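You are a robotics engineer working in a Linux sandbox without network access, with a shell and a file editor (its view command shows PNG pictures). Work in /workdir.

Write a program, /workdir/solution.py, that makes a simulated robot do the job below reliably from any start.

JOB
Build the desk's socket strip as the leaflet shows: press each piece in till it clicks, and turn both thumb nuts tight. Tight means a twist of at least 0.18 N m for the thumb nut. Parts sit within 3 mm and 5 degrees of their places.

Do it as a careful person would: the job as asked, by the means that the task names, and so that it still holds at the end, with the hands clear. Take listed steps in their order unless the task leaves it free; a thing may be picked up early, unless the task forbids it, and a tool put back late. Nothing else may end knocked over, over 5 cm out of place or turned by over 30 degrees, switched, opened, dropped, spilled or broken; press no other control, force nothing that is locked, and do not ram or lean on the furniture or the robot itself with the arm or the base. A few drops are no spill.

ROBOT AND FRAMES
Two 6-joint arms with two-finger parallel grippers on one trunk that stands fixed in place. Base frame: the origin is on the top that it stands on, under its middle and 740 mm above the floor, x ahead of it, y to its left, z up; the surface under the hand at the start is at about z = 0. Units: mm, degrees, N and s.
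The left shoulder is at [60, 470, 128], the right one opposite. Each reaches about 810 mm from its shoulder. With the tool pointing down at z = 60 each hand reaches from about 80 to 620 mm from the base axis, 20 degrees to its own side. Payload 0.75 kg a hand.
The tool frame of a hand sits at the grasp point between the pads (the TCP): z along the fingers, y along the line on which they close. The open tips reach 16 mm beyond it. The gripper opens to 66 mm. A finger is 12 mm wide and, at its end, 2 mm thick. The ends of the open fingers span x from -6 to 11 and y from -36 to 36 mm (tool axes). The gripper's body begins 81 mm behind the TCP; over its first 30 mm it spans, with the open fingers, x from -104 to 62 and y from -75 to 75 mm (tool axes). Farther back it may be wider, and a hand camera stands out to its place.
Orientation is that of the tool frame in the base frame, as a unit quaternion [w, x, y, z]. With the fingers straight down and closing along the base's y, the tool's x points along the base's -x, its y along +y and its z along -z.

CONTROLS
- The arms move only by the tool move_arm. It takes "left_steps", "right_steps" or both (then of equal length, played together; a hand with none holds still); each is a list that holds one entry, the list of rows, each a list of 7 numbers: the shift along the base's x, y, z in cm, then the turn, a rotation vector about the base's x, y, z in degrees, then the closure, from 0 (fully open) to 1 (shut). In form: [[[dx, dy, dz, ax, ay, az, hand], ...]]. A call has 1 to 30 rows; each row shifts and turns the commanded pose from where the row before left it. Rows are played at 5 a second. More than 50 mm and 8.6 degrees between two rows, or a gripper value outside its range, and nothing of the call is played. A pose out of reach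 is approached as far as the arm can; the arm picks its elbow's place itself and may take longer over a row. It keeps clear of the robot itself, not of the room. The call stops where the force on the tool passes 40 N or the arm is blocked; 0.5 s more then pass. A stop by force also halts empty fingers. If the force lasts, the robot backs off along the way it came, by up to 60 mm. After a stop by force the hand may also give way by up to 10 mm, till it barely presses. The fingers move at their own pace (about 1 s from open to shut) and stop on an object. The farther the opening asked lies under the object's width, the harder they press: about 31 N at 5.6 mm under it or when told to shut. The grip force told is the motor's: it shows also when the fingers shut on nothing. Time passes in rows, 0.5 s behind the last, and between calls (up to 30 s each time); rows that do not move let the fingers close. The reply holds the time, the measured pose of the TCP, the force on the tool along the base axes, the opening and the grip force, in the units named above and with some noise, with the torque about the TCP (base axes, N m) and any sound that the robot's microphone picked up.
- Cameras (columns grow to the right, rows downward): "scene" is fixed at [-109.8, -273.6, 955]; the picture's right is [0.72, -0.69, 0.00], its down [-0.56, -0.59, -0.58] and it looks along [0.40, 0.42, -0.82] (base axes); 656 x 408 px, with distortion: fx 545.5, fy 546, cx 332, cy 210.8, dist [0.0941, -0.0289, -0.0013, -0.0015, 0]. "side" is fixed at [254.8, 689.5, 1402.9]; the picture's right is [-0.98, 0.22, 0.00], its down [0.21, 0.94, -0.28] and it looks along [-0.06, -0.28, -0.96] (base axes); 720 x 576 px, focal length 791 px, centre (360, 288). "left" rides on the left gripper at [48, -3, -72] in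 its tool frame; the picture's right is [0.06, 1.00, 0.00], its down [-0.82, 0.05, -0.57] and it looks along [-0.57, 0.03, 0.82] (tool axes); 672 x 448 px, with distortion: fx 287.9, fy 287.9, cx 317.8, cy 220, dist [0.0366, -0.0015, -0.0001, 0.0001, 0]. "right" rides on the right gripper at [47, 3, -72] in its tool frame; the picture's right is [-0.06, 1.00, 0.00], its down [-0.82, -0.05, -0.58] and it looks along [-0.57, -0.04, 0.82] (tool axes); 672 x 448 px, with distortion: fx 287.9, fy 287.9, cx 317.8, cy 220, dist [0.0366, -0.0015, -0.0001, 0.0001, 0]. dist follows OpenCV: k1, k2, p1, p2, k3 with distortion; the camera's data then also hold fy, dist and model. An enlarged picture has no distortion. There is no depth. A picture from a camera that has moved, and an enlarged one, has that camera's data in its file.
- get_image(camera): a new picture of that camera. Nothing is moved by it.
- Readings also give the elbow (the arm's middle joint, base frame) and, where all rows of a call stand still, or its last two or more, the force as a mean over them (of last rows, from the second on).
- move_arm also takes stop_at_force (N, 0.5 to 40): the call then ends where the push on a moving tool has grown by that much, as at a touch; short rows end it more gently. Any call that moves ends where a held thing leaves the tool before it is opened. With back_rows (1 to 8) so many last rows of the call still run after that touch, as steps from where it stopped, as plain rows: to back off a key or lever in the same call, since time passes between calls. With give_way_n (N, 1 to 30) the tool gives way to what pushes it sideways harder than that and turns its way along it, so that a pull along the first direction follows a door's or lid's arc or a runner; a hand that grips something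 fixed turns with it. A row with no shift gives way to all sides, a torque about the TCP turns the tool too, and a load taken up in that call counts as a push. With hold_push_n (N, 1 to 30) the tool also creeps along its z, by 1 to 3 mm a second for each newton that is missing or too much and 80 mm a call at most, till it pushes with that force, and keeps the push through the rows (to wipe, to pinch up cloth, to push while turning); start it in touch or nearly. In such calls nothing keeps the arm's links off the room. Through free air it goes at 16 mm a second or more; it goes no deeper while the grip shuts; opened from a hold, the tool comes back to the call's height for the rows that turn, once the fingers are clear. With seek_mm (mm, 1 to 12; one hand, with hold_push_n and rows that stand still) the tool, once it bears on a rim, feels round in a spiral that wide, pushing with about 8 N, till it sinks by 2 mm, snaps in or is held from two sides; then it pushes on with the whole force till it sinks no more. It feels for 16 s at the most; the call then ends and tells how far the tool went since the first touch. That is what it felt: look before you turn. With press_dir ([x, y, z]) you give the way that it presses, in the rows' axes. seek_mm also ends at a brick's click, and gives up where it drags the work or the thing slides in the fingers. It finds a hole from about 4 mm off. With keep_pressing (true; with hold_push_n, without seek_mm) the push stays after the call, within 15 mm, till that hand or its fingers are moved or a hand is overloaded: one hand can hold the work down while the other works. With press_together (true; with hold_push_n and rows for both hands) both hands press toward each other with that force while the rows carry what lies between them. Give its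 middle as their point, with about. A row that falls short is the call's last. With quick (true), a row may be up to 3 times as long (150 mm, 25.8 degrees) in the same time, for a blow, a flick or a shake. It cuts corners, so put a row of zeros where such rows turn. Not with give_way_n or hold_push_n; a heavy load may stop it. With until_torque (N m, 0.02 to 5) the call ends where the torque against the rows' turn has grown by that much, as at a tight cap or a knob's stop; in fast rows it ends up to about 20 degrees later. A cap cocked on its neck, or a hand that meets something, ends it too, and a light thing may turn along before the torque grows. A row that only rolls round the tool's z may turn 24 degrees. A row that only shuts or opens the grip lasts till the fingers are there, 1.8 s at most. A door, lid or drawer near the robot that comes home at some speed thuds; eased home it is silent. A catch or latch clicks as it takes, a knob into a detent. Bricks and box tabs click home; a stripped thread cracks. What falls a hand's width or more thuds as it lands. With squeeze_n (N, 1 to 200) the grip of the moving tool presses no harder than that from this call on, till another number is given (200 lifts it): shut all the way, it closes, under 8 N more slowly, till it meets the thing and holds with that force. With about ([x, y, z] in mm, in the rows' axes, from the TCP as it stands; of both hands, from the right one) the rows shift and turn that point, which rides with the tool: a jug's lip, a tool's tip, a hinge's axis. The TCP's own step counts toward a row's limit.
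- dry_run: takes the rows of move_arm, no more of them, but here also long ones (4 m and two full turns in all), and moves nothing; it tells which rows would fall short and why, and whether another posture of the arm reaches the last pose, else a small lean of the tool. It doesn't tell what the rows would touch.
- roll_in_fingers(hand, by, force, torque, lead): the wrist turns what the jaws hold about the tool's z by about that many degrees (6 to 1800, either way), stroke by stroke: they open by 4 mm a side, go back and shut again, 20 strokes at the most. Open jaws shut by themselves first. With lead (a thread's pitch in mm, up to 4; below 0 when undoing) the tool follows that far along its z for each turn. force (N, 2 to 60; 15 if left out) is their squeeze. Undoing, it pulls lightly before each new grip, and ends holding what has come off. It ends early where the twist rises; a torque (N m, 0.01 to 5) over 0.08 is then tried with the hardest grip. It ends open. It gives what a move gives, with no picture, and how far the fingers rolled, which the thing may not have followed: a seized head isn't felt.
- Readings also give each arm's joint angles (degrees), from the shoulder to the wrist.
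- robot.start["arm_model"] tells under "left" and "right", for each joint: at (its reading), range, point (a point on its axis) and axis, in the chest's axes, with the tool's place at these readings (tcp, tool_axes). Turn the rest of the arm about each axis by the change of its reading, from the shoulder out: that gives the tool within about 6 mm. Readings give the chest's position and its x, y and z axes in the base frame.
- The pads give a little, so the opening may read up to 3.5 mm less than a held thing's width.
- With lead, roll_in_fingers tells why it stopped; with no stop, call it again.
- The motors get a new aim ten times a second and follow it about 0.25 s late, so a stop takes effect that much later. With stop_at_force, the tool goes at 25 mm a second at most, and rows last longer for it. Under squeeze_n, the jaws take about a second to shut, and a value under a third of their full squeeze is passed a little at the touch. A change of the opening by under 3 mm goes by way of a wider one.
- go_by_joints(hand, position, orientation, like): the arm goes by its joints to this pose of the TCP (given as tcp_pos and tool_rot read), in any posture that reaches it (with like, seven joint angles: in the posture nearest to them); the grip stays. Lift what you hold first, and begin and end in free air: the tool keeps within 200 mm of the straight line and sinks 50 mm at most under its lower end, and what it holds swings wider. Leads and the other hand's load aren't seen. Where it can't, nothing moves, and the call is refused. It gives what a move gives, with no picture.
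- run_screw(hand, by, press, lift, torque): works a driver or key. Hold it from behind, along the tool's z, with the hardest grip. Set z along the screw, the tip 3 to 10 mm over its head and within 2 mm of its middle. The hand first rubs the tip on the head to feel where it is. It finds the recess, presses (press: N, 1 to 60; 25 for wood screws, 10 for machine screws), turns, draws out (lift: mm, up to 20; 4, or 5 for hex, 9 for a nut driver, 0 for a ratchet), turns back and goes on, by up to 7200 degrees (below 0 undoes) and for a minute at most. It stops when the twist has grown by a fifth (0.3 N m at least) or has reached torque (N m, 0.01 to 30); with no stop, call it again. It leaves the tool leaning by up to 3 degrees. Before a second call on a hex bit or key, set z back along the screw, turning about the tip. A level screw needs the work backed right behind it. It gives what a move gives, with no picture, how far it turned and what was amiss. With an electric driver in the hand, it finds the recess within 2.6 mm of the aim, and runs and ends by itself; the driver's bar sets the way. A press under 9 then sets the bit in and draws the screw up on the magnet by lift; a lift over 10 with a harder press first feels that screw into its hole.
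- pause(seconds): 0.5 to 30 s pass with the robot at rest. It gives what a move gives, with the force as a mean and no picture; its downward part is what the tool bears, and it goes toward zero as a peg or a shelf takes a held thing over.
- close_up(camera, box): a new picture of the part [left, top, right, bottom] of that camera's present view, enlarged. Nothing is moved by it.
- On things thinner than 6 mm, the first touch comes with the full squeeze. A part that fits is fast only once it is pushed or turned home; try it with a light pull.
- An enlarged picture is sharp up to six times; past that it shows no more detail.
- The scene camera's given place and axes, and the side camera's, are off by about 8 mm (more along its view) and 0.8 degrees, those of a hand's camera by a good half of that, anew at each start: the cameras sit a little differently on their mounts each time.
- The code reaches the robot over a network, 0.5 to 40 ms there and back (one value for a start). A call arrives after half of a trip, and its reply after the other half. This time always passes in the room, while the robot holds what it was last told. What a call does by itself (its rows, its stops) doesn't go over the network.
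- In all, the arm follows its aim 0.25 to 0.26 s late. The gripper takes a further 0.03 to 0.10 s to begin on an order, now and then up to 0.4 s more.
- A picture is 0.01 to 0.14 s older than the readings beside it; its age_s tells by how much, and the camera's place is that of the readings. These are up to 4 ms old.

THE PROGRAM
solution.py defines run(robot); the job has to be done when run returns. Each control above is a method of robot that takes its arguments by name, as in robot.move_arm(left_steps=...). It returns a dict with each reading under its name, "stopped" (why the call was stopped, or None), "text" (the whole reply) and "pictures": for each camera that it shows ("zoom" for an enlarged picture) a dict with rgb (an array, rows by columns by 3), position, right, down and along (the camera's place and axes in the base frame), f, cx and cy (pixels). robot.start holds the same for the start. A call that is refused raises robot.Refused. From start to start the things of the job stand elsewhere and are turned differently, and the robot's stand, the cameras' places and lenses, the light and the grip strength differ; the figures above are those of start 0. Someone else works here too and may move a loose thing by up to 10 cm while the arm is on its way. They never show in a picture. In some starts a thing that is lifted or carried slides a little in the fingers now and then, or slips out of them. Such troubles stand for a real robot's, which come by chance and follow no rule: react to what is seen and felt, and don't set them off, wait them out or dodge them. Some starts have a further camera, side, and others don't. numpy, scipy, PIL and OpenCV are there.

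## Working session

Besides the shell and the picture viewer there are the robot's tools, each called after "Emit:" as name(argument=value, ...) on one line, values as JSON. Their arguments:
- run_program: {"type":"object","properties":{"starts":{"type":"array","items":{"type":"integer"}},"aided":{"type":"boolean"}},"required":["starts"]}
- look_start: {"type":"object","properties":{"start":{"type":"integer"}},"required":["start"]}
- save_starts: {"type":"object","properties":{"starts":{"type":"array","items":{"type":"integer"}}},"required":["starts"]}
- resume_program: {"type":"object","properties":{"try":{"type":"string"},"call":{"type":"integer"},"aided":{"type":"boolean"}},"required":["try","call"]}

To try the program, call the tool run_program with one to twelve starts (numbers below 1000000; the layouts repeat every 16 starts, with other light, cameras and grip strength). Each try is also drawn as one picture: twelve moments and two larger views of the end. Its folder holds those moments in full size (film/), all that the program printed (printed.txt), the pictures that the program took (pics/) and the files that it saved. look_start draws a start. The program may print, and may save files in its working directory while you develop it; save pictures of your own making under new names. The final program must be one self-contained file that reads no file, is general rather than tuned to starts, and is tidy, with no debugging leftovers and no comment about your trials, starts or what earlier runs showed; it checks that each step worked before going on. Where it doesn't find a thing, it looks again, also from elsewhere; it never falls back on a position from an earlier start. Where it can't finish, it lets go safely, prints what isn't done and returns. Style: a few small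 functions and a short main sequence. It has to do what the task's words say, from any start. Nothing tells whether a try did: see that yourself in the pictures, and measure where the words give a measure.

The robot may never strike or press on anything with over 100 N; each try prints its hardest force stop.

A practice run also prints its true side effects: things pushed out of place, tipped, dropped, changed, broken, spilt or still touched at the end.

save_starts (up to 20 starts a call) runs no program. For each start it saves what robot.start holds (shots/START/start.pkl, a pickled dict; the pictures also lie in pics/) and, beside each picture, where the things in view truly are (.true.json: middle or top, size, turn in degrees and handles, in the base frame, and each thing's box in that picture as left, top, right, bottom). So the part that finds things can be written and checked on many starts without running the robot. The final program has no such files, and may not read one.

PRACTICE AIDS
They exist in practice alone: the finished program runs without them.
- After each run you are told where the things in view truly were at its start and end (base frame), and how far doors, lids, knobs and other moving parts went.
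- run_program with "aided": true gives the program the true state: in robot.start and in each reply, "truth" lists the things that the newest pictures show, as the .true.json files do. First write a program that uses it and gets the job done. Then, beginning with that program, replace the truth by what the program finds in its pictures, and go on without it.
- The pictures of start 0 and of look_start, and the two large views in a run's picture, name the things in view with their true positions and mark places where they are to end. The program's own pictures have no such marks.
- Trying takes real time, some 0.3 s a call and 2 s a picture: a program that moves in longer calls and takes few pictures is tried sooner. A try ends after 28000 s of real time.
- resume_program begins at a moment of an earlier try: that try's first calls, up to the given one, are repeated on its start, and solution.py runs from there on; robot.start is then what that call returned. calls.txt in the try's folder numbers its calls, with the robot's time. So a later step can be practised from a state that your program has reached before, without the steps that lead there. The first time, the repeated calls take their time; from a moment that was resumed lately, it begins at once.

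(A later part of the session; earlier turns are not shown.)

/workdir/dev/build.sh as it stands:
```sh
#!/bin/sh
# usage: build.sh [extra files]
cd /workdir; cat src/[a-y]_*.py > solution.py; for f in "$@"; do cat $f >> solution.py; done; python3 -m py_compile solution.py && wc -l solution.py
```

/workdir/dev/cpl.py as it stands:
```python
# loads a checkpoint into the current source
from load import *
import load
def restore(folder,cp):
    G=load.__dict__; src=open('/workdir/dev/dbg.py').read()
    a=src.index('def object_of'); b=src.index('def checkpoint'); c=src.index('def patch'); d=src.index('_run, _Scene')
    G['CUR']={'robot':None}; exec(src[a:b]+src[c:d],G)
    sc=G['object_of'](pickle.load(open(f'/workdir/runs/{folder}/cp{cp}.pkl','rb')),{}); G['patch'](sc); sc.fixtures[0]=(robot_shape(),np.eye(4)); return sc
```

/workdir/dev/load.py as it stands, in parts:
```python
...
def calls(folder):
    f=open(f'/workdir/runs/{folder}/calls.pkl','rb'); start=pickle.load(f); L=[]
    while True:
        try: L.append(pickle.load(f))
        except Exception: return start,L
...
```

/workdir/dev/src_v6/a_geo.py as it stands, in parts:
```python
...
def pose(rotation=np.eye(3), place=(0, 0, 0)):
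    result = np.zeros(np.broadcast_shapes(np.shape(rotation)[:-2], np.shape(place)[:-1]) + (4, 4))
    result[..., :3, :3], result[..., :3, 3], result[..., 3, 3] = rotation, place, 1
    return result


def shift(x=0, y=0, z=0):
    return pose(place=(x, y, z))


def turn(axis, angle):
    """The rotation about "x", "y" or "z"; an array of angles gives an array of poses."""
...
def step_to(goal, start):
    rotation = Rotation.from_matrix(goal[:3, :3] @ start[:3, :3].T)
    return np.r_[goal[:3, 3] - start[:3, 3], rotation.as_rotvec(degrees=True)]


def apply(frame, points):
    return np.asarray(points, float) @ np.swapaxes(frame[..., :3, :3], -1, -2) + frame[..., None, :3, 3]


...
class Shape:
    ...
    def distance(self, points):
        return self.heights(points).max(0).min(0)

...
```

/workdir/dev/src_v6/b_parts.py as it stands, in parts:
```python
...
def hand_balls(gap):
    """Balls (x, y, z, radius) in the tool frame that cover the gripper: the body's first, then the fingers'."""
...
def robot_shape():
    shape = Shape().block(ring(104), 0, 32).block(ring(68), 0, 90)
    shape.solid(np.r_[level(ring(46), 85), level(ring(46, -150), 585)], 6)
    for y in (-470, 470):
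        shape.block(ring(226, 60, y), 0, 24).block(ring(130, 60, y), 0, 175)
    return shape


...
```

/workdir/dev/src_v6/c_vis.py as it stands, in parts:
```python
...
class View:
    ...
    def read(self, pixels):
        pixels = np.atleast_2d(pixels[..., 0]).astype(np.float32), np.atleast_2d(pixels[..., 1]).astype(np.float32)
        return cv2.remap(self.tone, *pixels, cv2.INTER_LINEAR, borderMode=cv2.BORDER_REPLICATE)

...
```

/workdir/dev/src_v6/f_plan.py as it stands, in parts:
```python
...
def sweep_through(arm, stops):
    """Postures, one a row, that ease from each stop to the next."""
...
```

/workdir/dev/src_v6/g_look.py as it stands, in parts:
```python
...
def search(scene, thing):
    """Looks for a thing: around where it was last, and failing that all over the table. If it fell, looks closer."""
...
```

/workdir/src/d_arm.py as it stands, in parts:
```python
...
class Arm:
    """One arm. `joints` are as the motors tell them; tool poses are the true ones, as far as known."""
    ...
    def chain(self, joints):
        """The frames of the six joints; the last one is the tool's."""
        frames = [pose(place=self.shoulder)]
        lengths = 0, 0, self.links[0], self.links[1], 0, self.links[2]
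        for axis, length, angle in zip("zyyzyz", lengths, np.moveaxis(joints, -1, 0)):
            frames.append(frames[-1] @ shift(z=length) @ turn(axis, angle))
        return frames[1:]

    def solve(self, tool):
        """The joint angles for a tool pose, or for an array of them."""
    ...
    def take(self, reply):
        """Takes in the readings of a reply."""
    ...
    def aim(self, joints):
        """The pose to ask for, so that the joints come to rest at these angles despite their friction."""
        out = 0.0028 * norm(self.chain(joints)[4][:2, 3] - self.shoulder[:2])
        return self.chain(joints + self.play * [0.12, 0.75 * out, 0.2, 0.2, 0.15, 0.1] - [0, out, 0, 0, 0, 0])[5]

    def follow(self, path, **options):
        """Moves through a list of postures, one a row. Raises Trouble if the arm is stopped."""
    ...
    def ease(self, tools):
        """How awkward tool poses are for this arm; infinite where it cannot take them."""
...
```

```bash
cd /workdir/dev; python3 - <<'E'
from cpl import *
st,c=calls('035_start93')
print(len(c), type(c[0]), [type(k) for k in c[0]])
for n in (864,866,877,903,1091):
    x=c[n-1]; r=x[-1]
    print(n, r['text'][:1000]); print()
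print(st['arm_model']['right']['point'], st['arm_model']['left']['point'], st['chest position'])
E
```

```text
1155 <class 'tuple'> [<class 'str'>, <class 'dict'>, <class 'dict'>]
864 t: 1358.0
left_tcp_pos: [299.0, 466.3, 263.6]
left_tool_rot: [-0.016, -0.034, 0.999, -0.027]
left_contact_force: [-0.1, 0.1, -0.5]
left_wrist_torque: [-0.02, 0.0, 0.02]
left_finger_gap: 11.8
left_finger_force: 0.1
left_joint angles: [-1.6, -21.1, 0.0, 104.7, 3.1, 98.3, 2.6]
left_elbow: [9.1, 469.3, 428.9]
right_tcp_pos: [158.7, 107.4, 113.6]
right_tool_rot: [-0.056, 0.898, 0.126, 0.419]
right_contact_force: [-0.6, 0.7, 0.2]
right_wrist_torque: [-0.07, 0.03, -0.1]
right_finger_gap: 36.2
right_finger_force: 25.6
right_joint angles: [95.2, 42.4, 0.0, 60.6, -51.7, 73.8, -86.8]
right_elbow: [36.5, -224.4, 310.3]
right joints allow a turn about the tool's z of: [260.0, -80.0]
chest position: [-0.1, -0.1, 127.9]
chest axes: [[1.0, 0.0, 0.0], [0.0, 1.0, 0.0], [0.0, 0.0, 1.0]]

866 t: 1358.9
left_tcp_pos: [299.0, 466.3, 263.6]
left_tool_rot: [-0.016, -0.034, 0.999, -0.027]
left_contact_force: [0.0, 1.1, -1.3]
left_wrist_torque: [0.0, 0.03, -0.03]
left_finger_gap: 11.8
left_finger_force: 0.1
left_joint angles: [-1.6, -21.1, 0.0, 104.7, 3.1, 98.3, 2.6]
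left_elbow: [9.1, 469.3, 428.9]
right_tcp_pos: [157.9, 107.7, 110.3]
right_tool_rot: [-0.054, 0.897, 0.127, 0.421]
right_contact_force: [-0.1, -3.5, -0.8]
right_wrist_torque: [0.04, 0.07, 0.08]
right_finger_gap: 36.2
right_finger_force: 26.1
right_joint angles: [95.3, 42.8, 0.0, 60.6, -52.0, 73.8, -86.6]
right_elbow: [37.1, -225.0, 308.6]
right hand out of reach, approached as far as the arm can: row 1 (row 1: the arm would meet the robot's body; short by 4.0 mm and 1.0 degrees)
right joints allow a turn about the tool's z of: [260.0, -80.0]
chest position: [-0.1, -0.1, 127.9]
chest axes: [[1.0, 0.0, 0.0], [0.0, 1.0, 0.0], [0.0, 0.0, 1.0]]

877 t: 1366.7
left_tcp_pos: [299.0, 466.3, 263.6]
left_tool_rot: [-0.016, -0.034, 0.999, -0.027]
left_contact_force: [-0.2, 0.0, -0.4]
left_wrist_torque: [-0.01, 0.02, 0.0]
left_finger_gap: 11.8
left_finger_force: 0.0
left_joint angles: [-1.6, -21.1, 0.0, 104.7, 3.1, 98.3, 2.6]
left_elbow: [9.1, 469.3, 428.9]
right_tcp_pos: [157.7, 107.8, 109.4]
right_tool_rot: [-0.053, 0.897, 0.127, 0.421]
right_contact_force: [0.3, -1.3, 0.4]
right_wrist_torque: [0.0, 0.03, 0.04]
right_finger_gap: 36.2
right_finger_force: 25.7
right_joint angles: [95.4, 42.9, 0.0, 60.5, -52.0, 73.9, -86.6]
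right_elbow: [38.2, -222.7, 309.0]
right joints allow a turn about the tool's z of: [260.0, -80.0]
chest position: [-0.1, -0.1, 127.9]
chest axes: [[1.0, 0.0, 0.0], [0.0, 1.0, 0.0], [0.0, 0.0, 1.0]]

903 t: 1384.7
left_tcp_pos: [299.0, 466.3, 263.6]
left_tool_rot: [-0.016, -0.034, 0.999, -0.027]
left_contact_force: [-0.2, 0.4, 0.4]
left_wrist_torque: [-0.02, 0.0, 0.04]
left_finger_gap: 11.8
left_finger_force: 0.1
left_joint angles: [-1.6, -21.1, 0.0, 104.7, 3.1, 98.3, 2.6]
left_elbow: [9.1, 469.3, 428.9]
right_tcp_pos: [157.3, 108.0, 107.4]
right_tool_rot: [-0.051, 0.896, 0.128, 0.421]
right_contact_force: [-0.9, -1.7, 0.3]
right_wrist_torque: [-0.01, 0.04, 0.04]
right_finger_gap: 36.2
right_finger_force: 26.4
right_joint angles: [95.4, 43.2, 0.0, 60.5, -52.1, 73.9, -86.6]
right_elbow: [36.1, -219.7, 305.6]
right hand out of reach, approached as far as the arm can: row 1 (row 1: the arm would meet the robot's body; short by 0.0 mm and 0.0 degrees)
right joints allow a turn about the tool's z of: [260.0, 0.0]
chest position: [-0.1, -0.1, 127.9]
chest axes: [[1.0, 0.0, 0.0], [0.0, 1.0, 0.0], [0.0, 0.0, 1.0]]

1091 t: 1645.2
left_tcp_pos: [299.0, 466.3, 263.7]
left_tool_rot: [-0.016, -0.034, 0.999, -0.027]
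left_contact_force: [-0.2, 0.0, -0.3]
left_wrist_torque: [0.0, 0.02, -0.01]
left_finger_gap: 11.8
left_finger_force: 0.0
left_joint angles: [-1.6, -21.1, 0.0, 104.7, 3.1, 98.3, 2.6]
left_elbow: [9.1, 469.3, 428.9]
right_tcp_pos: [157.9, 105.8, 120.5]
right_tool_rot: [-0.055, 0.894, 0.128, 0.425]
right_contact_force: [0.9, -5.0, -1.1]
right_wrist_torque: [0.08, 0.05, 0.05]
right_finger_gap: 35.7
right_finger_force: 26.0
right_joint angles: [95.5, 41.7, 0.0, 60.9, -52.5, 74.3, -87.1]
right_elbow: [36.7, -229.7, 313.3]
right hand out of reach, approached as far as the arm can: row 2 (row 2: the arm would meet the robot's body; short by 8.0 mm and 1.0 degrees)
right joints allow a turn about the tool's z of: [260.0, -80.0]
chest position: [-0.1, -0.1, 127.9]
chest axes: [[1.0, 0.0, 0.0], [0.0, 1.0, 0.0], [0.0, 0.0, 1.0]]

[[60.0, -470.0, -48.0], [60.0, -470.0, 0.0], [60.0, -470.0, 0.0], [153.5, -290.4, 229.3], [244.2, -116.5, 268.2], [289.5, -29.5, 287.7], [288.8, -30.6, 182.9]] [[60.0, 470.0, -48.0], [60.0, 470.0, 0.0], [60.0, 470.0, 0.0], [90.5, 446.4, 303.4], [246.1, 326.1, 339.7], [324.0, 266.0, 357.8], [323.2, 266.6, 253.1]] [-0.1, -0.1, 127.9]
```

View /workdir/runs/035_start93/film/10_1474s.png

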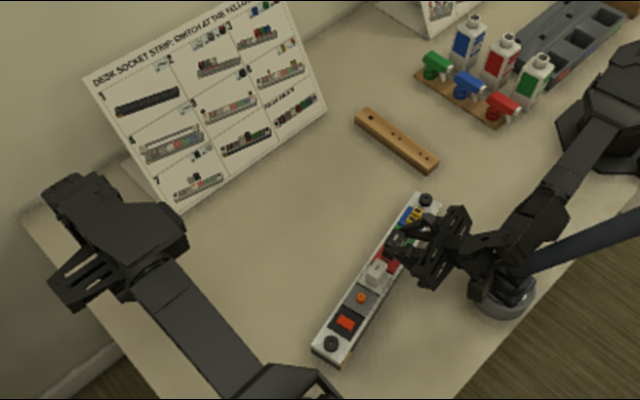

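```bash
cd /workdir; cat src/b_parts.py
```

```text
# ---------------------------------------------------------------- what things look like

# Ranges of brightness, red against green and yellow against blue, as logs relative to the table.
COLOURS = {
    "black": ((-1.9, -0.55), (-0.10, 0.04), (-0.24, 0.03)),
    "slate": ((-1.7, -0.45), (-0.12, 0.00), (-0.28, -0.04)),
    "grey": ((-1.0, -0.05), (-0.10, -0.01), (-0.22, -0.05)),
    "white": ((-0.45, 0.6), (-0.07, -0.01), (-0.16, -0.05)),
    "red": ((-1.4, -0.2), (0.45, 1.30), (0.20, 0.62)),
    "green": ((-1.4, -0.2), (-1.00, -0.25), (-0.05, 0.25)),
    "blue": ((-1.5, -0.2), (-0.90, -0.13), (-1.40, -0.40)),
    "yellow": ((-1.3, 0.1), (0.05, 0.26), (0.48, 1.90)),
    "orange": ((-1.1, 0.0), (0.34, 1.00), (0.42, 1.40)),
    "brass": ((-1.3, 0.6), (0.03, 0.30), (0.35, 1.60)),
    "wood": ((-0.8, 0.2), (0.14, 0.40), (0.25, 0.65)),
}
PITCH, STUD, RAIL = 49, 168, 25.8
TWIST = 0.33  # N m that a nut is turned to, as read with the friction of the wrist in it
PAD = np.array([4.0, 0.0, 11.0])  # the middle of the pads in the tool frame


def module(colour, *marks):
    shape = Shape(2.5).prism(rect(45, 45), -17, 17, colour)
    for outline in marks:
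        shape.mark(outline, 17)
    return shape


def charger(colour, height):
    top = height / 2
    shape = Shape(2).prism(rect(32, 19), 21.5 - top, top - 2.5, colour, 2.5).mark(rect(12, 5), top)
    for x in (-9.5, 9.5):
        shape.prism(rect(0.4, 0.4, x), 2 - top, 19 - top, radius=1.8)
    return shape


def trough_shape():
    shape = Shape(4, PITCH).prism(rect(369, 57.4), -10, 10, "slate").block(rect(340, 36), -14, -10)
    for pocket in range(6):
        shape.mark(rect(47, 47, (pocket - 2.5) * PITCH), 10)
    for x in (-STUD, STUD):
        shape.prism(rect(0.4, 0.4, x), 10, 36, radius=2.3)
    return shape


def frame_shape():
    shape = Shape(4).rim(rect(369, 57.2), -8, 8.2, "white").mark(rect(291, 46), 8.2).mark(rect(291, 46), -6, -UP)
    for side in (-1, 1):
        shape.block(rect(39, 57.2, side * 165), -8, 8).block(rect(291, 5.6, 0, side * RAIL), -8, 8)
        shape.mark(ring(7.4, side * STUD), 8.2).mark(ring(10.4, side * STUD), -8.2, -UP)
        for z in (-8, 8):
            shape.paint(np.r_[level(ring(26, side * 165), z), between([-146, side * 26, z], [146, side * 26, z], 12)], "white")
    return shape


def hole_shape(diameter):
    return Shape().block(ring(diameter), -2, -1).mark(ring(diameter, corners=36), 0)


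def block_shape():
    return Shape(4).prism(rect(210, 40), -12, 12, "wood")


@lru_cache(None)
def fingers(gap):
    """The two fingers in the tool frame."""
    shape = Shape(2)
    for side in (-1, 1):
        def section(back):
            width = [-0.7 - 0.44 * back, 9.3 + 0.2 * back]
            depth = [gap / 2 + 0.14 * back, gap / 2 + 1.5 + 0.44 * back]
            return np.array([[x, side * y, 16 - back] for x in width for y in depth])

        tip, root = section(0), section(55)
        shape.solid(np.r_[tip, root, root - 25 * UP]).block(rect(52, 70, -10, side * (gap / 2 + 55)), -70, -36)
        facing = [np.array([1, 0, -1])] * 2
        shape.line(tip[0], tip[2], facing).line(tip[2], tip[3], facing)
        shape.line(tip[0], root[0], facing).line(tip[3], section(35)[3], facing)
    return shape


@lru_cache(None)
def hand_balls(gap):
    """Balls (x, y, z, radius) in the tool frame that cover the gripper: the body's first, then the fingers'."""
    balls = [(0, y, -100, 26) for y in range(-54, 55, 18)] + [(0, 0, z, 34) for z in (-135, -165, -200)]
    balls += [(52, 0, -84, 17), (40, 0, -108, 20), (-50, 0, -120, 26), (-86, -8, -118, 30), (-86, 8, -118, 30)]
    balls += [(x, side * y, z, 16) for x in (-10, 10) for side in (-1, 1) for y, z in ((64, -92), (gap / 2 + 28, -70))]
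    for back in (0, 3, 7, 12, 18, 25, 34, 44, 55, 68):
        wide = min(back, 55)
        for x in np.linspace(-0.7 - 0.44 * wide, 9.3 + 0.2 * wide, 4 + back // 16):
            for y in (gap / 2 + 0.14 * wide, gap / 2 + 1.5 + 0.44 * wide):
                balls += [(x, y, 16 - back, 0.04 * back), (x, -y, 16 - back, 0.04 * back)]
    return np.array(balls)


def furniture_shape(leaflet):
    """Room to keep out of, from the middle of the wooden block: the spray kit, the leaflets, the wall."""
    shape = Shape().block(rect(248, 56, -10, -210), -12, -2).block(rect(256, 42, -25, -208), -12, 56)
    shape.block(rect(290, 440, -35, -482), -12, 130)
    for right, left in ((leaflet - 220, leaflet + 220), (-745, -305)):
        shape.solid(np.array([[x, y, z] for y in (right, left) for x, z in ((153, -12), (328, 258), (345, -12))]))
    return shape.block(rect(100, 2000, 490), -12, 900)


def unknown_room():
    """Where anything may stand, as long as the table has not been looked at."""
    shape = Shape().block(rect(800, 1400, 350), 0, 150)
    return shape.solid(np.array([[x, y, z] for y in (-900, 700) for x, z in ((450, 0), (640, 290), (900, 290), (900, 0))]))


def robot_shape():
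    shape = Shape().block(ring(104), 0, 32).block(ring(68), 0, 90)
    shape.solid(np.r_[level(ring(46), 85), level(ring(46, -150), 585)], 6)
    for y in (-470, 470):
        shape.block(ring(226, 60, y), 0, 24).block(ring(130, 60, y), 0, 175)
    return shape


class Thing:
    """Something on the table. Its frame lies in its middle, with x along the trough once it is fitted."""

    def __init__(self, name, shape, colour, turns=2):
        self.name, self.shape, self.colour, self.long = name, shape, colour, shape.radius > 100
        self.turns = turns  # how many turns about z leave it as it is
        self.rests = [np.eye(4)]  # how it can lie on the table, the usual way first
        self.pose, self.missing, self.tumbled = None, True, False
        self.lights, self.merit = [], 0  # of the fits since it was found
        self.refuted = []  # places where a close look did not show it

    def refute(self, tumbled=False):
        """Notes that it is not where, or not as, it was thought to be."""
        self.missing, self.tumbled = True, self.tumbled or tumbled
        self.refuted.append(self.pose[:3, 3])

    def lying(self, rest, x=0, y=0):
        return shift(x, y, -apply(rest, self.shape.corners)[:, 2].min()) @ rest

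    def any_way(self):
        """Turns that cover the ways in which it may have landed. A long thing keeps its heading, roughly."""
        if self.long:
            return np.array([turn("z", heading(self.pose) + yaw) @ turn("y", pitch) @ turn("x", roll)
                             for yaw in np.arange(-20, 21, 2.5) for pitch in (0, -4, 4, -8, 8)
                             for roll in (0, -20, 20, -43, 43, -66, 66, 90)[:3 if pitch else None]])
        return np.array([turn("z", bearing) @ turn("y", lean) @ turn("z", spin) for lean in range(0, 181, 18)
                         for bearing in np.linspace(0, 360, int(20 * np.sin(np.radians(lean))) + 1, endpoint=False)
                         for spin in range(0, 360 // self.turns, 18 if self.turns <= 4 else 30)])

    def lookalikes(self):
        """The turns after which it looks much the same, beginning with none."""
        if "charger" in self.name:
            return shift(z=9.5) @ turn("y", [0, 90, 180, 270]) @ shift(z=-9.5)
        turns = [np.eye(4)] + [turn("z", 90)] * (self.turns == 2 and not self.long)
        return turns + [turn("x", 180) @ each for each in turns if self.tumbled and not self.long]


class Part(Thing):
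    """A piece to be fitted at one of `seats` in the trough's frame, which it meets `entry` mm higher up.

    It is gripped across one of `widths` (along its y, along its x) at one of the heights `holds`,
    the best first, and the tool may lean by `lean` degrees when it is set in. A piece that clicks
    is pushed home with the fingertips `span` mm apart. The face frame can also be taken by a rail.
    """

    def __init__(self, name, shape, colour, seats, entry, widths, holds, span=0, turns=2, lean=25):
        super().__init__(name, shape, colour, turns)
        self.seats, self.entry, self.lean, self.span, self.clicks = seats, entry, lean, span, span > 0
        self.seat, self.fitted, self.turned, self.tries = None, False, 0, 0
        self.rests += [turn("x", 90), turn("x", 180)] + [turn("y", 90)] * (turns == 2 and not self.long)
        self.twins = turn("z", np.arange(turns) * 360 / turns)
        self.releases = self.twins[None]  # for each rest, the poses relative to it in which the part may be let go
        if self.long:  # the hand cannot lie level on the table, so the frame is let go a little short of a quarter turn
            short = [self.lying(turn("x", 62), 0, -20), shift(z=22) @ self.lying(turn("x", 96)), self.lying(self.rests[2])]
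            self.releases = np.array([np.r_[self.twins, inv(self.lying(rest)) @ at @ self.twins] for rest, at in zip(self.rests, short)])
        grips = [(shift(z=hold) @ turn("z", angle), widths[angle // 90 % len(widths)], rank)
                 for rank, hold in enumerate(holds) for angle in range(0, 360, 90 if turns <= 4 else 30)]
        height = np.ptp(shape.corners[:, 2])
        middles = [shift(y=y) for y in (-RAIL, RAIL)] if self.long else [shift(z=shape.corners[:, 2].max() - height / 2)]
        grips += [(middle @ turn("x", angle), height, 2) for middle in middles for angle in (90, -90)]
        grips += [(middle @ twin, 6, 3) for middle in middles for twin in self.twins if self.long]
        grips = [(at @ turn("y", slant) @ pose(place=-PAD), width, rank) for at, width, rank in grips
                 for slant in range(0, 360, 10) if width < (60 if rank < 2 else 40)]
        self.grasps, self.widths, self.ranks = (np.array(column, float) for column in zip(*grips))


def job_parts():
    """The pieces in the leaflet's order."""
    def pocket(number, z, x=0):
        return shift((number - 2.5) * PITCH + x, 0, z)

    holes = ring(7.7, -9.5), ring(7.7, 9.5)
    modules = [("black switch", module("black").prism(rect(16, 28), 17, 21, "orange")),
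               ("grey fuse", module("grey", ring(13))),
               ("white socket", module("white", *holes)),
               ("red socket", module("red", *holes)),
               ("green charging", module("green", rect(15, 7, 0, -9.25), rect(15, 7, 0, 9.25))),
               ("blue network", module("blue", rect(17, 19, -11), rect(17, 19, 11)))]
    parts = [Part(name + " module", shape, name.split()[0], [pocket(number, 11)], 16, [45], (8, 2), 35, 4 if "fuse" in name else 2)
             for number, (name, shape) in enumerate(modules)]
    parts.append(Part("face frame", frame_shape(), "white", [shift(z=18)], 30, [58, 370], (1,)))
    nut = Shape(2).prism(ring(24.8, corners=20), -4, 8, "black").prism(ring(13.5), -8, -4).mark(ring(6.1), 8)
    nut.mark(ring(6.1), -8, -UP).paint(level(ring(10), -8), "brass")
    studs = [shift(x, 0, 34) for x in (-STUD, STUD)]
    parts += [Part("thumb nut", nut, "black", studs, 10, [26], (0,), 0, 12, 5) for _ in studs]
    insert = Shape(1.5).prism(rect(15, 17), -15, 15, "yellow").mark(rect(9.3, 12.4), 15)
    ports = [pocket(5, 27, x) for x in (-11, 11)]
    parts += [Part("yellow network insert", insert, "yellow", ports, 16, [17, 15], (11, 0), 12) for _ in ports]
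    carrier = Shape(1.5).prism(ring(15), 0, 14, "orange").prism(ring(10), -15, 0).mark(ring(2, corners=6), 14)
    parts.append(Part("orange fuse carrier", carrier, "orange", [pocket(1, 28)], 15, [16], (10, 4), 6, 12))
    for number, colour, height in ((2, "white", 56), (3, "black", 66)):
        parts.append(Part(colour + " charger", charger(colour, height), colour, [pocket(number, 9 + height / 2)],
                          19, [24, 37], (height / 2 - 11, 9), 12, lean=60))
        parts[-1].rests = [turn("x", 90), turn("y", 90), turn("x", 180)]
    return parts
```

```bash
cd /workdir; cat src/e_scene.py src/g_look.py
```

```text
# ---------------------------------------------------------------- where everything is

FLAT = spread(10, 10, 0.2, 0.1, 0.1, 4)  # the doubt about a thing newly seen on the table
LOOSE = spread(6, 6, 8, 5, 5, 5)  # and about one that may lie askew
ASTRAY = spread(25, 25, 12, 8, 8, 8)  # and about one that has fallen
STIRRED = spread(4, 4, 0, 0, 0, 3)  # how far a thing may have gone since it was last seen
TABLE = np.stack(np.meshgrid(np.arange(0, 720, 3.0), np.arange(-360, 660, 3.0)), -1)


def convincing(fit, expected=True):
    """Whether a fit shows its thing. Where the thing is expected, shade and glare may spoil its colour."""
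    if fit is None:
        return False
    colour = fit.shaded if expected else fit.colour
    return fit.score > 0.45 and colour > (0.3 if expected and fit.score > 0.7 else 0.45) and fit.score + 0.4 * colour > 0.8


@lru_cache(None)
def stencil(thing, angle):
    """Weights over the table's cells: for the thing's footprint, and against a band around it."""
    half = int(thing.shape.radius / 3) + 7
    inside = np.zeros((2 * half + 1,) * 2, np.uint8)
    for corners in thing.shape.pieces:
        outline = apply(turn("z", angle) @ thing.rests[0], corners)[:, :2] / 3 + half
        cv2.fillConvexPoly(inside, cv2.convexHull(np.int32(outline.round())), 1)
    around = abs(cv2.distanceTransform(1 - inside, cv2.DIST_L2, 3) - 3.5) < 2
    return np.float32(inside / inside.sum() - 0.9 * around / around.sum())


def likely_places(view, thing):
    """Where the view has patches of the thing's colour and size: how good each is, its x and y, and its turn."""
    grid = level(TABLE.reshape(-1, 2), min(thing.lying(thing.rests[0])[2, 3] * 1.5, 20))
    pixels = view.project(grid).reshape(TABLE.shape)
    suits = likeness(view.read(pixels), thing.colour) * ((pixels > 0) & (pixels < view.size)).all(2)
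    for shape, at in view.blockers:
        for corners in shape.pieces:
            outline = view.onto(apply(at, corners), grid[0, 2])
            cv2.fillConvexPoly(suits, cv2.convexHull(np.int32((outline - TABLE[0, 0]) / 3)), 0)
    angles = range(0, 180, 5 if thing.long else 180)
    responses = np.array([cv2.filter2D(suits, -1, stencil(thing, angle)) for angle in angles])
    steepness = unit(view.camera[:3, 3] - grid)[:, 2].reshape(suits.shape)
    best = responses.max(0) * np.clip((steepness - 0.5) / 0.4, 0, 1)
    for _ in range(3):
        _, value, _, (column, row) = cv2.minMaxLoc(best)
        if value > 0.12:
            yield value, *TABLE[row, column], angles[responses[:, row, column].argmax()]
        cv2.circle(best, (column, row), min(int(thing.shape.radius / 3) + 2, 15), 0, -1)


class Scene:
    """The things and both arms' errors, kept together in one Kalman filter that the pictures feed."""

    def __init__(self, robot):
        self.arms = [Arm(robot, "left"), Arm(robot, "right")]
        self.active, self.surveys, self.oriented = None, 0, False
        self.trough, self.block = Thing("trough", trough_shape(), "slate"), Thing("block", block_shape(), "wood")
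        self.parts = job_parts()
        self.things = [self.block, self.trough] + self.parts
        self.fixtures = [(robot_shape(), np.eye(4))]
        self.unknown = [(unknown_room(), np.eye(4))]
        self.slots = {arm: slice(18 * k, 18 * k + 18) for k, arm in enumerate(self.arms)}
        self.slots.update({thing: slice(36 + 6 * k, 42 + 6 * k) for k, thing in enumerate(self.things)})
        self.doubt = np.zeros((36 + 6 * len(self.things),) * 2)
        for arm in self.arms:
            self.doubt[self.slots[arm], self.slots[arm]] = Arm.DOUBT

    def obstacles(self, *but):
        return self.fixtures + [(thing.shape, thing.pose) for thing in self.things
                                if thing.pose is not None and thing not in but]

    def spare_room(self, thing, points):
        return np.min([shape.distance(apply(inv(at), points)) for shape, at in self.obstacles(thing)], axis=0)

    def perch(self, thing, x, y):
        """About where the middle of a thing is that fell at this place."""
        column = np.array([x, y, 0]) + np.outer(range(0, 100, 4), UP)
        return column[(np.minimum(self.spare_room(thing, column), column[:, 2]) > min(thing.shape.radius / 2, 18)).argmax()]

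    def neighbours(self, thing):
        return [other for other in self.things if other.pose is not None and other is not thing
                and other.shape.distance(apply(inv(other.pose), thing.pose[:3, 3])) < 70]

    def put(self, thing, at, doubt=FLAT):
        """Starts anew with where a thing is."""
        slot = self.slots[thing]
        self.doubt[slot], self.doubt[:, slot] = 0, 0
        self.doubt[slot, slot], thing.pose, thing.missing = doubt, at, False

    def settle(self, part):
        """Makes a fitted part one with the trough."""
        self.trough.shape.add(part.shape, part.seat)
        part.seats[:] = [other for other in part.seats if norm((other - part.seat)[:2, 3]) > 5]
        part.pose, part.missing, part.fitted = None, False, True

    def snap(self, arm, points=None):
        """A view from the arm's camera, enlarged on the given points."""
        arm.mounted = arm.mounted or arm.gap > 65 and arm.find_mount()
        view = View(*arm.photograph(None if points is None else apply(inv(arm.tool), points)))
        view.arm, view.joints, view.in_tool, view.gap = arm, arm.joints, view.camera, round(arm.gap) - 1
        if arm.table_tone is None:
            self.face(view, None)
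            grid = level(TABLE[::5, ::5].reshape(-1, 2), 0)
            arm.table_tone = np.median(view.read(view.project(grid[view.sees(grid)]))[0], axis=0)
        view.tone -= arm.table_tone
        return view

    def face(self, view, thing):
        """Brings the view's camera up to date, and lists what may hide the thing from it."""
        arm = view.arm
        if arm.last_look is not view.joints:
            kept = np.ones(len(self.doubt))
            slack = np.arange(12, 18) + self.slots[arm].start
            kept[slack] = np.exp(-0.05 - norm(view.joints - arm.last_look) / 40)
            self.doubt *= np.outer(kept, kept)
            self.doubt[slack, slack] += (1 - kept[slack] ** 2) * np.diag(Arm.DOUBT)[12:]
            arm.errors[12:] *= kept[slack]
            arm.last_look = view.joints
        view.tool = arm.tool_at(view.joints)
        view.camera = view.tool @ view.in_tool
        view.blockers = self.obstacles(thing) + [(fingers(view.gap), view.tool)]
        if arm.held not in (None, thing):
            view.blockers.append((arm.held.shape, view.tool @ inv(arm.grasp)))

    def relation(self, view, place, thing=None):
        """How the filter's numbers move a thing at this place, as the view's camera sees it."""
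        carry = np.eye(6)
        carry[:3, 3:] = np.radians(np.cross(np.eye(3), place - view.tool[:3, 3])).T
        relation = np.zeros((6, len(self.doubt)))
        relation[:, self.slots[view.arm]] = -carry @ view.arm.effects(view.joints)
        if thing:
            relation[:, self.slots[thing]] = np.eye(6)
        return relation

    def learn(self, view, thing, fit):
        """Takes in a fit. One that disagrees with the filter means that the thing has moved."""
        slot, relation = self.slots[thing], self.relation(view, thing.pose[:3, 3], thing)
        seen = step_to(fit.pose, thing.pose)
        evidence = (fit.weight + inv(fit.doubt)) @ seen
        for moved in (0.003, 1):
            self.doubt[slot, slot] += moved * STIRRED
            prior = relation @ self.doubt @ relation.T
            posterior = inv(fit.weight + inv(prior))
            if evidence @ (seen - posterior @ evidence) < 12:
                break
        gain = self.doubt @ relation.T @ inv(prior)
        change = gain @ posterior @ evidence
        self.doubt -= gain @ (prior - posterior) @ gain.T
        self.doubt = (self.doubt + self.doubt.T) / 2
        for each in self.arms:
            each.errors += change[self.slots[each]]
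        for each in self.things:
            if each.pose is not None:
                each.pose = nudge(each.pose, change[self.slots[each]])

    def track(self, view, thing):
        """Looks for a thing where it was. Tells whether it is there, or None if the view cannot show it."""
        self.face(view, thing)
        points, _, share = edges_seen(view, thing.shape, thing.pose)
        if (len(points) < 25 if thing.long else share < 0.6) or view.pixel(apply(thing.pose, points)).mean() > 1.8:
            return None
        relation = self.relation(view, thing.pose[:3, 3], thing)
        doubt = relation @ self.doubt @ relation.T + STIRRED
        span = min(2 * doubt[5, 5] ** 0.5, 12) * (thing.turns <= 4 or 20 < tilt(thing.pose) < 160)
        angles = np.linspace(-span, span, 2 * int(span * thing.shape.radius / 300) + 1 + 2 * (span > 0))
        guesses = np.array([nudge(thing.pose, [0, 0, 0, 0, 0, angle]) for angle in sorted(angles, key=abs)])
        fits = [locate(view, thing.shape, guesses @ each, doubt) for each in thing.lookalikes()]
        fit = max(filter(convincing, fits), key=lambda fit: (fit.merit + 0.4 * (fit is fits[0])) * fit.size, default=None)
        if not fit:
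            thing.missing = thing.missing or bool(share > 0.8)
            return False
        if fit is not fits[0]:
            self.put(thing, fit.guess, LOOSE if thing.tumbled else FLAT)
        thing.missing = False
        thing.lights, thing.merit = thing.lights + [fit.light], thing.merit + fit.merit
        self.learn(view, thing, fit)
        return True

    def fits_near(self, view, thing, x, y, angle):
        """Fits of the thing, lying on the table near this place."""
        self.face(view, thing)
        relation = self.relation(view, np.array([x, y, 0]))
        doubt = relation @ self.doubt @ relation.T + spread(7, 7, 0.2, 0.1, 0.1, 5)
        for rest in thing.rests if thing.tumbled else thing.rests[:1]:
            angles = np.arange(0, 360 / (1 if 45 < tilt(rest) < 135 else thing.turns), 7.5)
            if thing.long:
                angles = angle + np.arange(-4, 5, 2)
            yield locate(view, thing.shape, shift(x, y) @ turn("z", angles) @ thing.lying(rest), doubt)

    def sightings(self, thing, views):
        """Fits of a thing all over the views: flat on the table, and if it fell, askew or on top of other things.

        Each comes with its view, and with the pose and the doubt to go on from.
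        """
        places, tried = [], []
        for view in views:
            self.face(view, thing)
            places += [(value, view, place) for value, *place in likely_places(view, thing)]
        for _, view, place in sorted(places, key=lambda item: -item[0]):
            if len(tried) < 10 and sum(norm(np.subtract(place[:2], other)) < 30 for other in tried) < 2:
                tried.append(place[:2])
                yield from ((fit, view, fit.guess, FLAT) for fit in self.fits_near(view, thing, *place) if fit)
        if thing.tumbled and thing.pose is not None:
            along = [] if thing.long else apply(self.trough.pose, between([-210, 0, 0], [210, 0, 0], 60))[:, :2]
            for x, y in sorted([thing.pose[:2, 3], *tried[:3], *along], key=lambda xy: norm(xy - thing.pose[:2, 3]))[:7]:
                spot = self.perch(thing, x, y)
                view = min(views, key=lambda view: norm(view.project(spot) - view.centre) + 200 * view.pixel(spot[None])[0])
                self.face(view, thing)
                fit = locate(view, thing.shape, pose(place=spot) @ thing.any_way(), ASTRAY, 8)
                if fit:
                    fit.merit -= 0.5
                    yield fit, view, fit.pose, LOOSE

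    def confirm(self, thing, at, doubt, views):
        """Puts a thing at a pose. Gives how many more views show it there than not."""
        self.put(thing, at, doubt)
        thing.lights, thing.merit = [], 0
        votes = [self.track(view, thing) for view in views[:None if thing.long else 5]]
        thing.missing = False
        buried = min(self.spare_room(thing, thing.pose[None, :3, 3])[0], thing.pose[2, 3]) < -2
        return -1 if buried else votes.count(True) - votes.count(False)

    def regain_trough(self, views):
        """Looks for the trough where it was, and failing that for one with about its heading nearby."""
        trough, last = self.trough, self.trough.pose
        if self.confirm(trough, last, FLAT, views) >= 0:
            return True
        for view in views:
            self.face(view, trough)
            fit = locate(view, trough.shape, last @ turn("z", np.arange(-30, 31, 2)), spread(50, 50, 0.2, 0.1, 0.1, 2))
            if convincing(fit) and self.confirm(trough, fit.pose, FLAT, views) > 1:
                return True
        trough.pose, trough.missing = last, True
        return False

    def find(self, thing, views):
        """Looks all over the views for a thing. It counts as found if most of those that show the place agree."""
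        if thing is self.trough and self.oriented:
            return self.regain_trough(views)
        last, found = thing.pose, []
        for fit, *details in self.sightings(thing, views):
            ruled_out = sum(norm(fit.pose[:3, 3] - place) < 20 for place in thing.refuted) > 2
            if convincing(fit, expected=False) and fit.share > 0.65 and not ruled_out:
                found.append((fit, *details))
                if min(fit.score, fit.colour) > 0.8 and fit.share > 0.9 and not thing.tumbled:
                    break
        for fit, view, at, doubt in sorted(found, key=lambda item: -item[0].merit)[:4]:
            views = sorted(views, key=lambda other: (other is not view, -edges_seen(other, thing.shape, at)[2]))
            if self.confirm(thing, at, doubt, views) > (-1 if min(fit.score, fit.colour) > 0.8 and doubt is FLAT else 0):
                return True
        thing.pose, thing.missing = last, True
        return False

    def study(self, thing, views):
        """Works out from close views how a thing lies that may have landed in any way. Tells whether they show it."""
        last, guesses, trials = thing.pose, [], []
        for view in views:
            flat = self.fits_near(view, thing, *last[:2, 3], heading(last))
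            guesses += [(fit.merit + 1, fit.guess, FLAT) for fit in flat if fit]
            fit = locate(view, thing.shape, pose(place=last[:3, 3]) @ thing.any_way(), ASTRAY if thing.long else 2 * LOOSE, 8)
            guesses += [(fit.merit, fit.pose, LOOSE)] if fit else []
        for _, at, doubt in sorted(guesses, key=lambda guess: -guess[0])[:6]:
            if self.confirm(thing, at, doubt, views) > 0:
                points = apply(thing.pose, np.r_[thing.shape.corners, thing.shape.edges[:, :3]])
                unsupported = abs(np.minimum(self.spare_room(thing, points), points[:, 2]).min())
                trials.append((thing.merit + 2 * (doubt is FLAT) - max(unsupported - 3, 0) / 2, thing.pose, doubt))
        thing.pose = last
        return bool(trials) and self.confirm(thing, *max(trials, key=lambda trial: trial[0])[1:], views) > 0


# ---------------------------------------------------------------- looking for things

def overview(scene):
    """Pictures of the whole table from both hands, each time from somewhat other places."""
    views, aside = [], (0, 50, -50)[scene.surveys % 3]
    scene.surveys += 1
    for arm, lanes in zip(scene.arms[::-1], ((-110,), (130, 420))):
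        spots = [(x, y + aside, (0, 1, 0)) for y in lanes for x in (310, 130, 520)[::1 if y < 300 else -1]]
        for x, y, wide in spots + [(300, lanes[0] + 115, (1, 0, 0))]:
            over = np.clip(x + aside, 190, 400), y if wide[1] else arm.shoulder[1] / 2
            eyes = [(over[0] + dx, over[1] + dy, z) for z in (420, 380, 340) for dx in (0, 40, -40) for dy in (0, 60, -60)]
            views.append(view_from(scene, arm, (x, y, 0), eyes, wide))
    return [view for view in views if view]


def leaflet_offset(scene, views):
    """How far left of the block the middle of the big leaflet is. Its paper is bluer than the table."""
    offsets, paper, seen = np.arange(-200, 750, 3), 0, 0
    slope = scene.block.pose[:3, 3] + [(161 + 0.65 * z, y, z) for y in offsets for z in range(26, 98, 12)]
    for view in views:
        scene.face(view, None)
        shown = view.sees(slope).reshape(len(offsets), -1)
        paper += (shown * np.clip(-view.read(view.project(slope))[0, :, 2], 0, 0.07).reshape(shown.shape)).sum(1)
        seen += shown.sum(1)
    return offsets[np.convolve(paper / np.maximum(seen, 1), np.repeat([-1, 1, -1], [10, 141, 10]), "same").argmax()]


def take_stock(scene, views):
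    """Finds what is missing, the long and the brightly coloured things first."""
    order = "block trough frame red green blue yellow switch grey socket black white nut orange".split()
    for thing in sorted(scene.things, key=lambda thing: [word in thing.name for word in order].index(True)):
        if thing.missing and scene.find(thing, views) and thing is scene.block and scene.unknown:
            scene.fixtures.append((furniture_shape(leaflet_offset(scene, views)), pose(place=thing.pose[:3, 3])))
            scene.unknown = []
    for dark, pale in (scene.parts[1:3], scene.parts[:-3:-1]):  # these pairs differ mainly in how light they are
        if not any(part.missing or part.pose is None for part in (dark, pale)) and np.median(dark.lights) > np.median(pale.lights):
            for part, at, lights in ((dark, pale.pose, pale.lights), (pale, dark.pose, dark.lights)):
                scene.put(part, at)
                part.lights = lights


def nearest_first(scene, place):
    return sorted(scene.arms, key=lambda arm: norm(arm.shoulder - place) - 150 * (arm is scene.active))


def look_around(scene, thing, closely=False):
    """Views from three sides of where a thing was last. Close ones are enlarged on it, unless it is long."""
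    place, views, wide, points, height = thing.pose[:3, 3], [], None, None, 255
    if thing.long:
        wide, height = thing.pose[:3, 0], 275
    elif closely:
        points, height = place + np.r_[level(rect(90, 90), -45), level(rect(90, 90), 45)], 150
    for bearing in np.array([0, 120, 240]) + 50 * (scene.surveys + len(thing.refuted) + closely * thing.long):
        eyes = [place + apply(turn("z", bearing + off), [out, 0, up])[0]
                for out, up in ((130, height), (60, height + 20), (60, height + 70)) for off in (0, 40, -40)]
        tries = (view_from(scene, arm, place, eyes, wide, points) for arm in nearest_first(scene, place))
        views.append(next(filter(None, tries), None))
    return [view for view in views if view]


def search(scene, thing):
    """Looks for a thing: around where it was last, and failing that all over the table. If it fell, looks closer."""
    last = thing.pose
    views = [] if last is None else look_around(scene, thing, 255)
    if not (views and scene.find(thing, views)):
        take_stock(scene, overview(scene))
    if thing.missing:
        thing.tumbled, thing.refuted = thing in scene.parts, []
        raise Trouble(f"the {thing.name} was not found")
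    if thing.tumbled and not scene.study(thing, look_around(scene, thing, closely=True)):
        thing.refute()
        thing.pose = last
    if thing.long and last is not None and thing.pose[:3, 2] @ (last[:3, 2] + UP / 2) < 0:
        thing.pose = thing.pose @ turn("x", 180)  # from afar, the two sides of the face frame look alike


def find_yellow_end(scene):
    """Turns the trough's frame so that its x points away from the yellow mark."""
    trough, mark = scene.trough, np.array([[x, -29.3, z] for x in range(-178, -154, 4) for z in (-2, 1, 4)])
    for away, height in ((110, 190), (150, 150), (80, 230)):
        ways = [np.eye(4), turn("z", 180)]
        for way in sorted(ways, key=lambda way: apply(trough.pose @ way, mark)[0, 0]):
            target = apply(trough.pose @ way, mark.mean(0))[0]
            eyes = apply(trough.pose @ way, [(x, -29 - away, height) for x in (-140, -100, -180, -40)])
            views = (view_from(scene, arm, target, eyes) for arm in nearest_first(scene, target))
            view = next(filter(None, views), None)
            if view and scene.track(view, trough):
                scene.face(view, trough)
                points = apply(trough.pose @ way, mark)
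                if (likeness(view.read(view.project(points))[0], "yellow") * view.sees(points)).mean() > 0.35:
                    trough.pose, scene.oriented = trough.pose @ way, True
                    return
    raise Trouble("the trough's yellow mark was not seen")
```

```bash
cd /workdir/dev; cat > t68.py <<'E'
from cpl import *
import re,os
sc=restore('035_start93',859)
R=robot_shape()
def parts(arm,j):
    fr=arm.chain(j); tool=fr[5]; balls=hand_balls(36)
    el,wr=fr[2][:3,3],fr[4][:3,3]
    fore=wr+np.linspace(0,1,9)[:,None]*(el-wr)
    d=R.distance(apply(tool,balls[:,:3]))-balls[:,3]
    return d.min().round(),d.argmin(),(R.distance(fore)).round(),wr.round()
for f in sorted(glob.glob('../runs/0[23]*/calls.pkl')):
    name=f.split('/')[2]
    try: st,c=calls(name)
    except Exception as e: continue
    last=-10;k=0
    for n,x in enumerate(c,1):
        r=x[-1]
        m=re.search(r"(left|right) hand out of reach.*?\(row \d+: ([^;]*); short by ([\d.]+)",r.get('text','')) if isinstance(r,dict) else None
        if m:
            if n-last>40:
                arm=sc.arms[m[1]=='right']; arm.take(r)
                print(name,n,m[1],m[2][-25:],m[3],arm.reading[:3,3],parts(arm,arm.joints))
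            last=n
E
timeout 500 python3 t68.py
```

```text
022_start18 85 left uld meet the robot's body 15.0 [175.2 499.1 111.5] (np.float64(37.0), np.int64(38), array([161., 130., 133., 154., 175., 196., 216., 237., 258.], dtype=float32), array([243., 605., 266.]))
033_start64 129 left uld meet the robot's body 3.0 [224.2 500.7  50.6] (np.float64(30.0), np.int64(94), array([132., 103., 115., 138., 162., 186., 209., 233., 257.], dtype=float32), array([240., 555., 242.]))
035_start93 866 right uld meet the robot's body 4.0 [157.9 107.7 110.3] (np.float64(-0.0), np.int64(14), array([ 57.,  37.,  37.,  52.,  81., 110., 140., 177., 180.], dtype=float32), array([ 10.,  67., 238.]))
035_start93 1045 right uld meet the robot's body 4.0 [157.5 107.7 115.9] (np.float64(4.0), np.int64(14), array([ 56.,  37.,  36.,  52.,  81., 110., 141., 177., 180.], dtype=float32), array([  8.,  67., 242.]))
```

```bash
cd /workdir/dev; cat t63.py; cat t17.py; cat > p5.py <<'E'

def run(robot):
    import pickle
    out = []; rng = np.random.default_rng(1)
    arms = [Arm(robot, "left"), Arm(robot, "right")]
    for arm, sign in zip(arms[::-1], (-1, 1)):
        for roll in (-120, -60, 0, 60, 120):
            home = arm.solve(shift(300, 0, 260) @ turn("y", 180)); home[5] = roll
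            arm.follow(sweep_through(arm, [arm.joints, home]))
            done = 0
            while done < 24:
                bearing = rng.uniform(0, 360)
                goal = shift(265, sign * rng.uniform(-190, 90), rng.uniform(30, 110)) @ turn("z", bearing) @ turn("y", 180 + rng.uniform(0, 55)) @ turn("z", rng.uniform(0, 360))
                tools = np.array([goal, shift(-145) @ goal])
                if np.isinf(arm.ease(tools)).any() or abs(arm.solve(goal)[5] - roll) > 40: continue
                s = step_to(goal, arm.aim(arm.joints)); rows = [[*(s[:3] / 10).tolist(), *s[3:].tolist(), 0.4]] + [[-0.5, 0, 0, 0, 0, 0, 0.4]] * 29
                out.append((arm.side, goal, robot.dry_run(**{arm.side + "_steps": [rows]})["text"])); done += 1
        arm.follow(sweep_through(arm, [arm.joints, arm.solve(pose(place=arm.shoulder + [250, 0, 160]) @ turn("y", 180))]))
    pickle.dump(out, open("probe.pkl", "wb"))
E
cd ..; dev/build.sh dev/p5.py
```

```text
from cpl import *
sc=restore('026_start58',1092); p=sc.parts[-1]; arm,i=choose_grasp(sc,p); g=p.grasps[i]
def detail(sc,arm,p,g,w):
    seats=np.concatenate([s@p.twins for s in p.seats]); tools=sc.trough.pose@seats@g
    print(' lean',180-tilt(g),'ease',arm.ease(tools),arm.ease(HOVER@tools),'room',room(sc,arm,tools,w+6,[p]),'blind',blindness(arm,p,g[None]),'joints',arm.solve(tools).round())
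    print(' cost',seat_options(sc,arm,p,g[None],np.array([w]))[0])
print(arm.side,i,p.ranks[i]); detail(sc,arm,p,g,p.widths[i])
for cp in (1102,1118,1084,900):
    sc=restore('026_start58',cp); p=sc.parts[-1]; arm=sc.arms[1]; print(cp,step_to(arm.grasp,g)); detail(sc,arm,p,arm.grasp,arm.width)
print(stopover_option(sc,arm,p,arm.grasp,arm.width,*stopovers(sc,p)))
from load import *
import load
for st in map(int,sys.argv[1:]) if sys.argv[1:] else [0]+list(range(2,15)):
    rb=Shown(); rb.start=pickle.load(open(f'/workdir/shots/{st}/start.pkl','rb')); sc=Scene(rb); tr=truth(st); used=[]; sc.unknown=[]
    for th in sc.things[1:]:
        t=[t for t in tr if th.name in t['name'] and t not in used][0]; used.append(t); sc.put(th,true_pose(th,t))
    B={0:(362,-40),2:(367,19),3:(314,-83),4:(318,-83),5:(362,-138),6:(361,-134),7:(372,-35),11:(367,-44),9:(372,-135),8:(370,-131),10:(370,-134),12:(368,-132),13:(365,-137)}.get(st)
    if B: sc.put(sc.block,shift(*B,12)); sc.fixtures.append((furniture_shape(250+{7:-50,11:120,15:-45}.get(st,0)),shift(*B,12)))
    out=[]; t0=time.process_time()
    for p in sc.parts:
        o=p.name[:3]+p.name.split()[-1][0]+':'
        for k in range(4):
            try: arm,i=choose_grasp(sc,p)
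            except Trouble: o+='STUCK'; break
            sc.active=arm; g=p.grasps[i]; o+=f'{arm.side[0].upper()}{180-tilt(p.pose@g):.0f}'
            (c,),(seat,)=seat_options(sc,arm,p,g[None],p.widths[i:i+1])
            if c>RELAY+8:
                c2,at=stopover_option(sc,arm,p,g,p.widths[i],*stopovers(sc,p))
                if c2<c: p.pose=at; o+=f'>{180-tilt(at@g):.0f}({at[0,3]:.0f},{at[1,3]:.0f},{tilt(at):.0f})'; continue
            o+=f'>{180-tilt(seat@g):.0f}c{c:.0f}'; break
        p.pose=None; sc.trough.shape.add(p.shape,seat); p.seats[:]=[s for s in p.seats if norm(s[:3,3]-seat[:3,3])>1]; out.append(o)
    print(st,f'{time.process_time()-t0:.0f}s',' '.join(out),flush=True)
1747 solution.py
```

Emit:
run_program(starts=[0], aided=true)

```text
start 0: the program crashed; ended at 24 s after 104 calls; force stops 0; side effects: none; picture: runs/036_start0/film.png
truly, at the start (base frame, mm): socket trough middle [287.0, 245.0, 26.0], turned -91.0 degrees; face frame middle [378.0, 228.0, 8.0], turned -92.0 degrees; black switch module middle [179.0, 573.0, 19.0], turned 138.0 degrees; grey fuse module middle [408.0, 482.0, 17.0], turned -84.0 degrees; white socket module middle [498.0, 579.0, 17.0], turned -47.0 degrees; red socket module middle [230.0, 498.0, 17.0], turned 77.0 degrees; green charging module middle [61.0, 325.0, 17.0], turned -61.0 degrees; blue network module middle [343.0, 587.0, 17.0], turned -17.0 degrees; thumb nut middle [533.0, -42.0, 8.0], turned -21.0 degrees; yellow network insert middle [200.0, 18.0, 15.0], turned -21.0 degrees; thumb nut middle [448.0, 22.0, 8.0], turned -4.0 degrees; yellow network insert middle [221.0, 88.0, 15.0], turned -22.0 degrees; white charger middle [440.0, -150.0, 12.0], turned 120.0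 degrees; black charger middle [250.0, -134.0, 12.0], turned -126.0 degrees; orange fuse carrier middle [383.0, 13.0, 15.0], turned 100.0 degrees; red spray head middle [251.0, -240.0, 37.0], turned -90.0 degrees
truly, at the end (base frame, mm): socket trough middle [287.0, 245.0, 26.0], turned -91.0 degrees; face frame middle [378.0, 228.0, 8.0], turned -92.0 degrees; black switch module middle [179.0, 573.0, 19.0], turned 138.0 degrees; grey fuse module middle [408.0, 482.0, 17.0], turned -84.0 degrees; white socket module middle [498.0, 579.0, 17.0], turned -47.0 degrees; red socket module middle [230.0, 498.0, 17.0], turned 77.0 degrees; green charging module middle [61.0, 325.0, 17.0], turned -61.0 degrees; blue network module middle [343.0, 587.0, 17.0], turned -17.0 degrees; thumb nut middle [533.0, -42.0, 8.0], turned -21.0 degrees; yellow network insert middle [200.0, 18.0, 15.0], turned -21.0 degrees; thumb nut middle [448.0, 22.0, 8.0], turned -4.0 degrees; yellow network insert middle [221.0, 88.0, 15.0], turned -22.0 degrees; white charger middle [440.0, -150.0, 12.0], turned 120.0 degrees; black charger middle [250.0, -134.0, 12.0], turned -126.0 degrees; orange fuse carrier middle [383.0, 13.0, 15.0], turned 100.0 degrees; red spray head middle [251.0, -240.0, 37.0], turned -90.0 degrees
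Traceback (most recent call last):
  File "solution.py", line 1737, in run
    arm.follow(sweep_through(arm, [arm.joints, home]))
    ~~~~~~~~~~^^^^^^^^^^^^^^^^^^^^^^^^^^^^^^^^^^^^^^^^
  File "solution.py", line 725, in follow
    raise Trouble(f"the {self.side} arm fell short")
<run_path>.Trouble: the right arm fell short
```

```bash
cd /workdir; python3 - <<'E'
s=open('dev/p5.py').read()
s=s.replace("""            arm.follow(sweep_through(arm, [arm.joints, home]))
""","""            try: arm.follow(sweep_through(arm, [arm.joints, home]))
            except Trouble as t: print(t)
""").replace("shift(300, 0, 260)","shift(300, sign * 60, 200)")
open('dev/p5.py','w').write(s)
E
dev/build.sh dev/p5.py
```

```text
1748 solution.py
```

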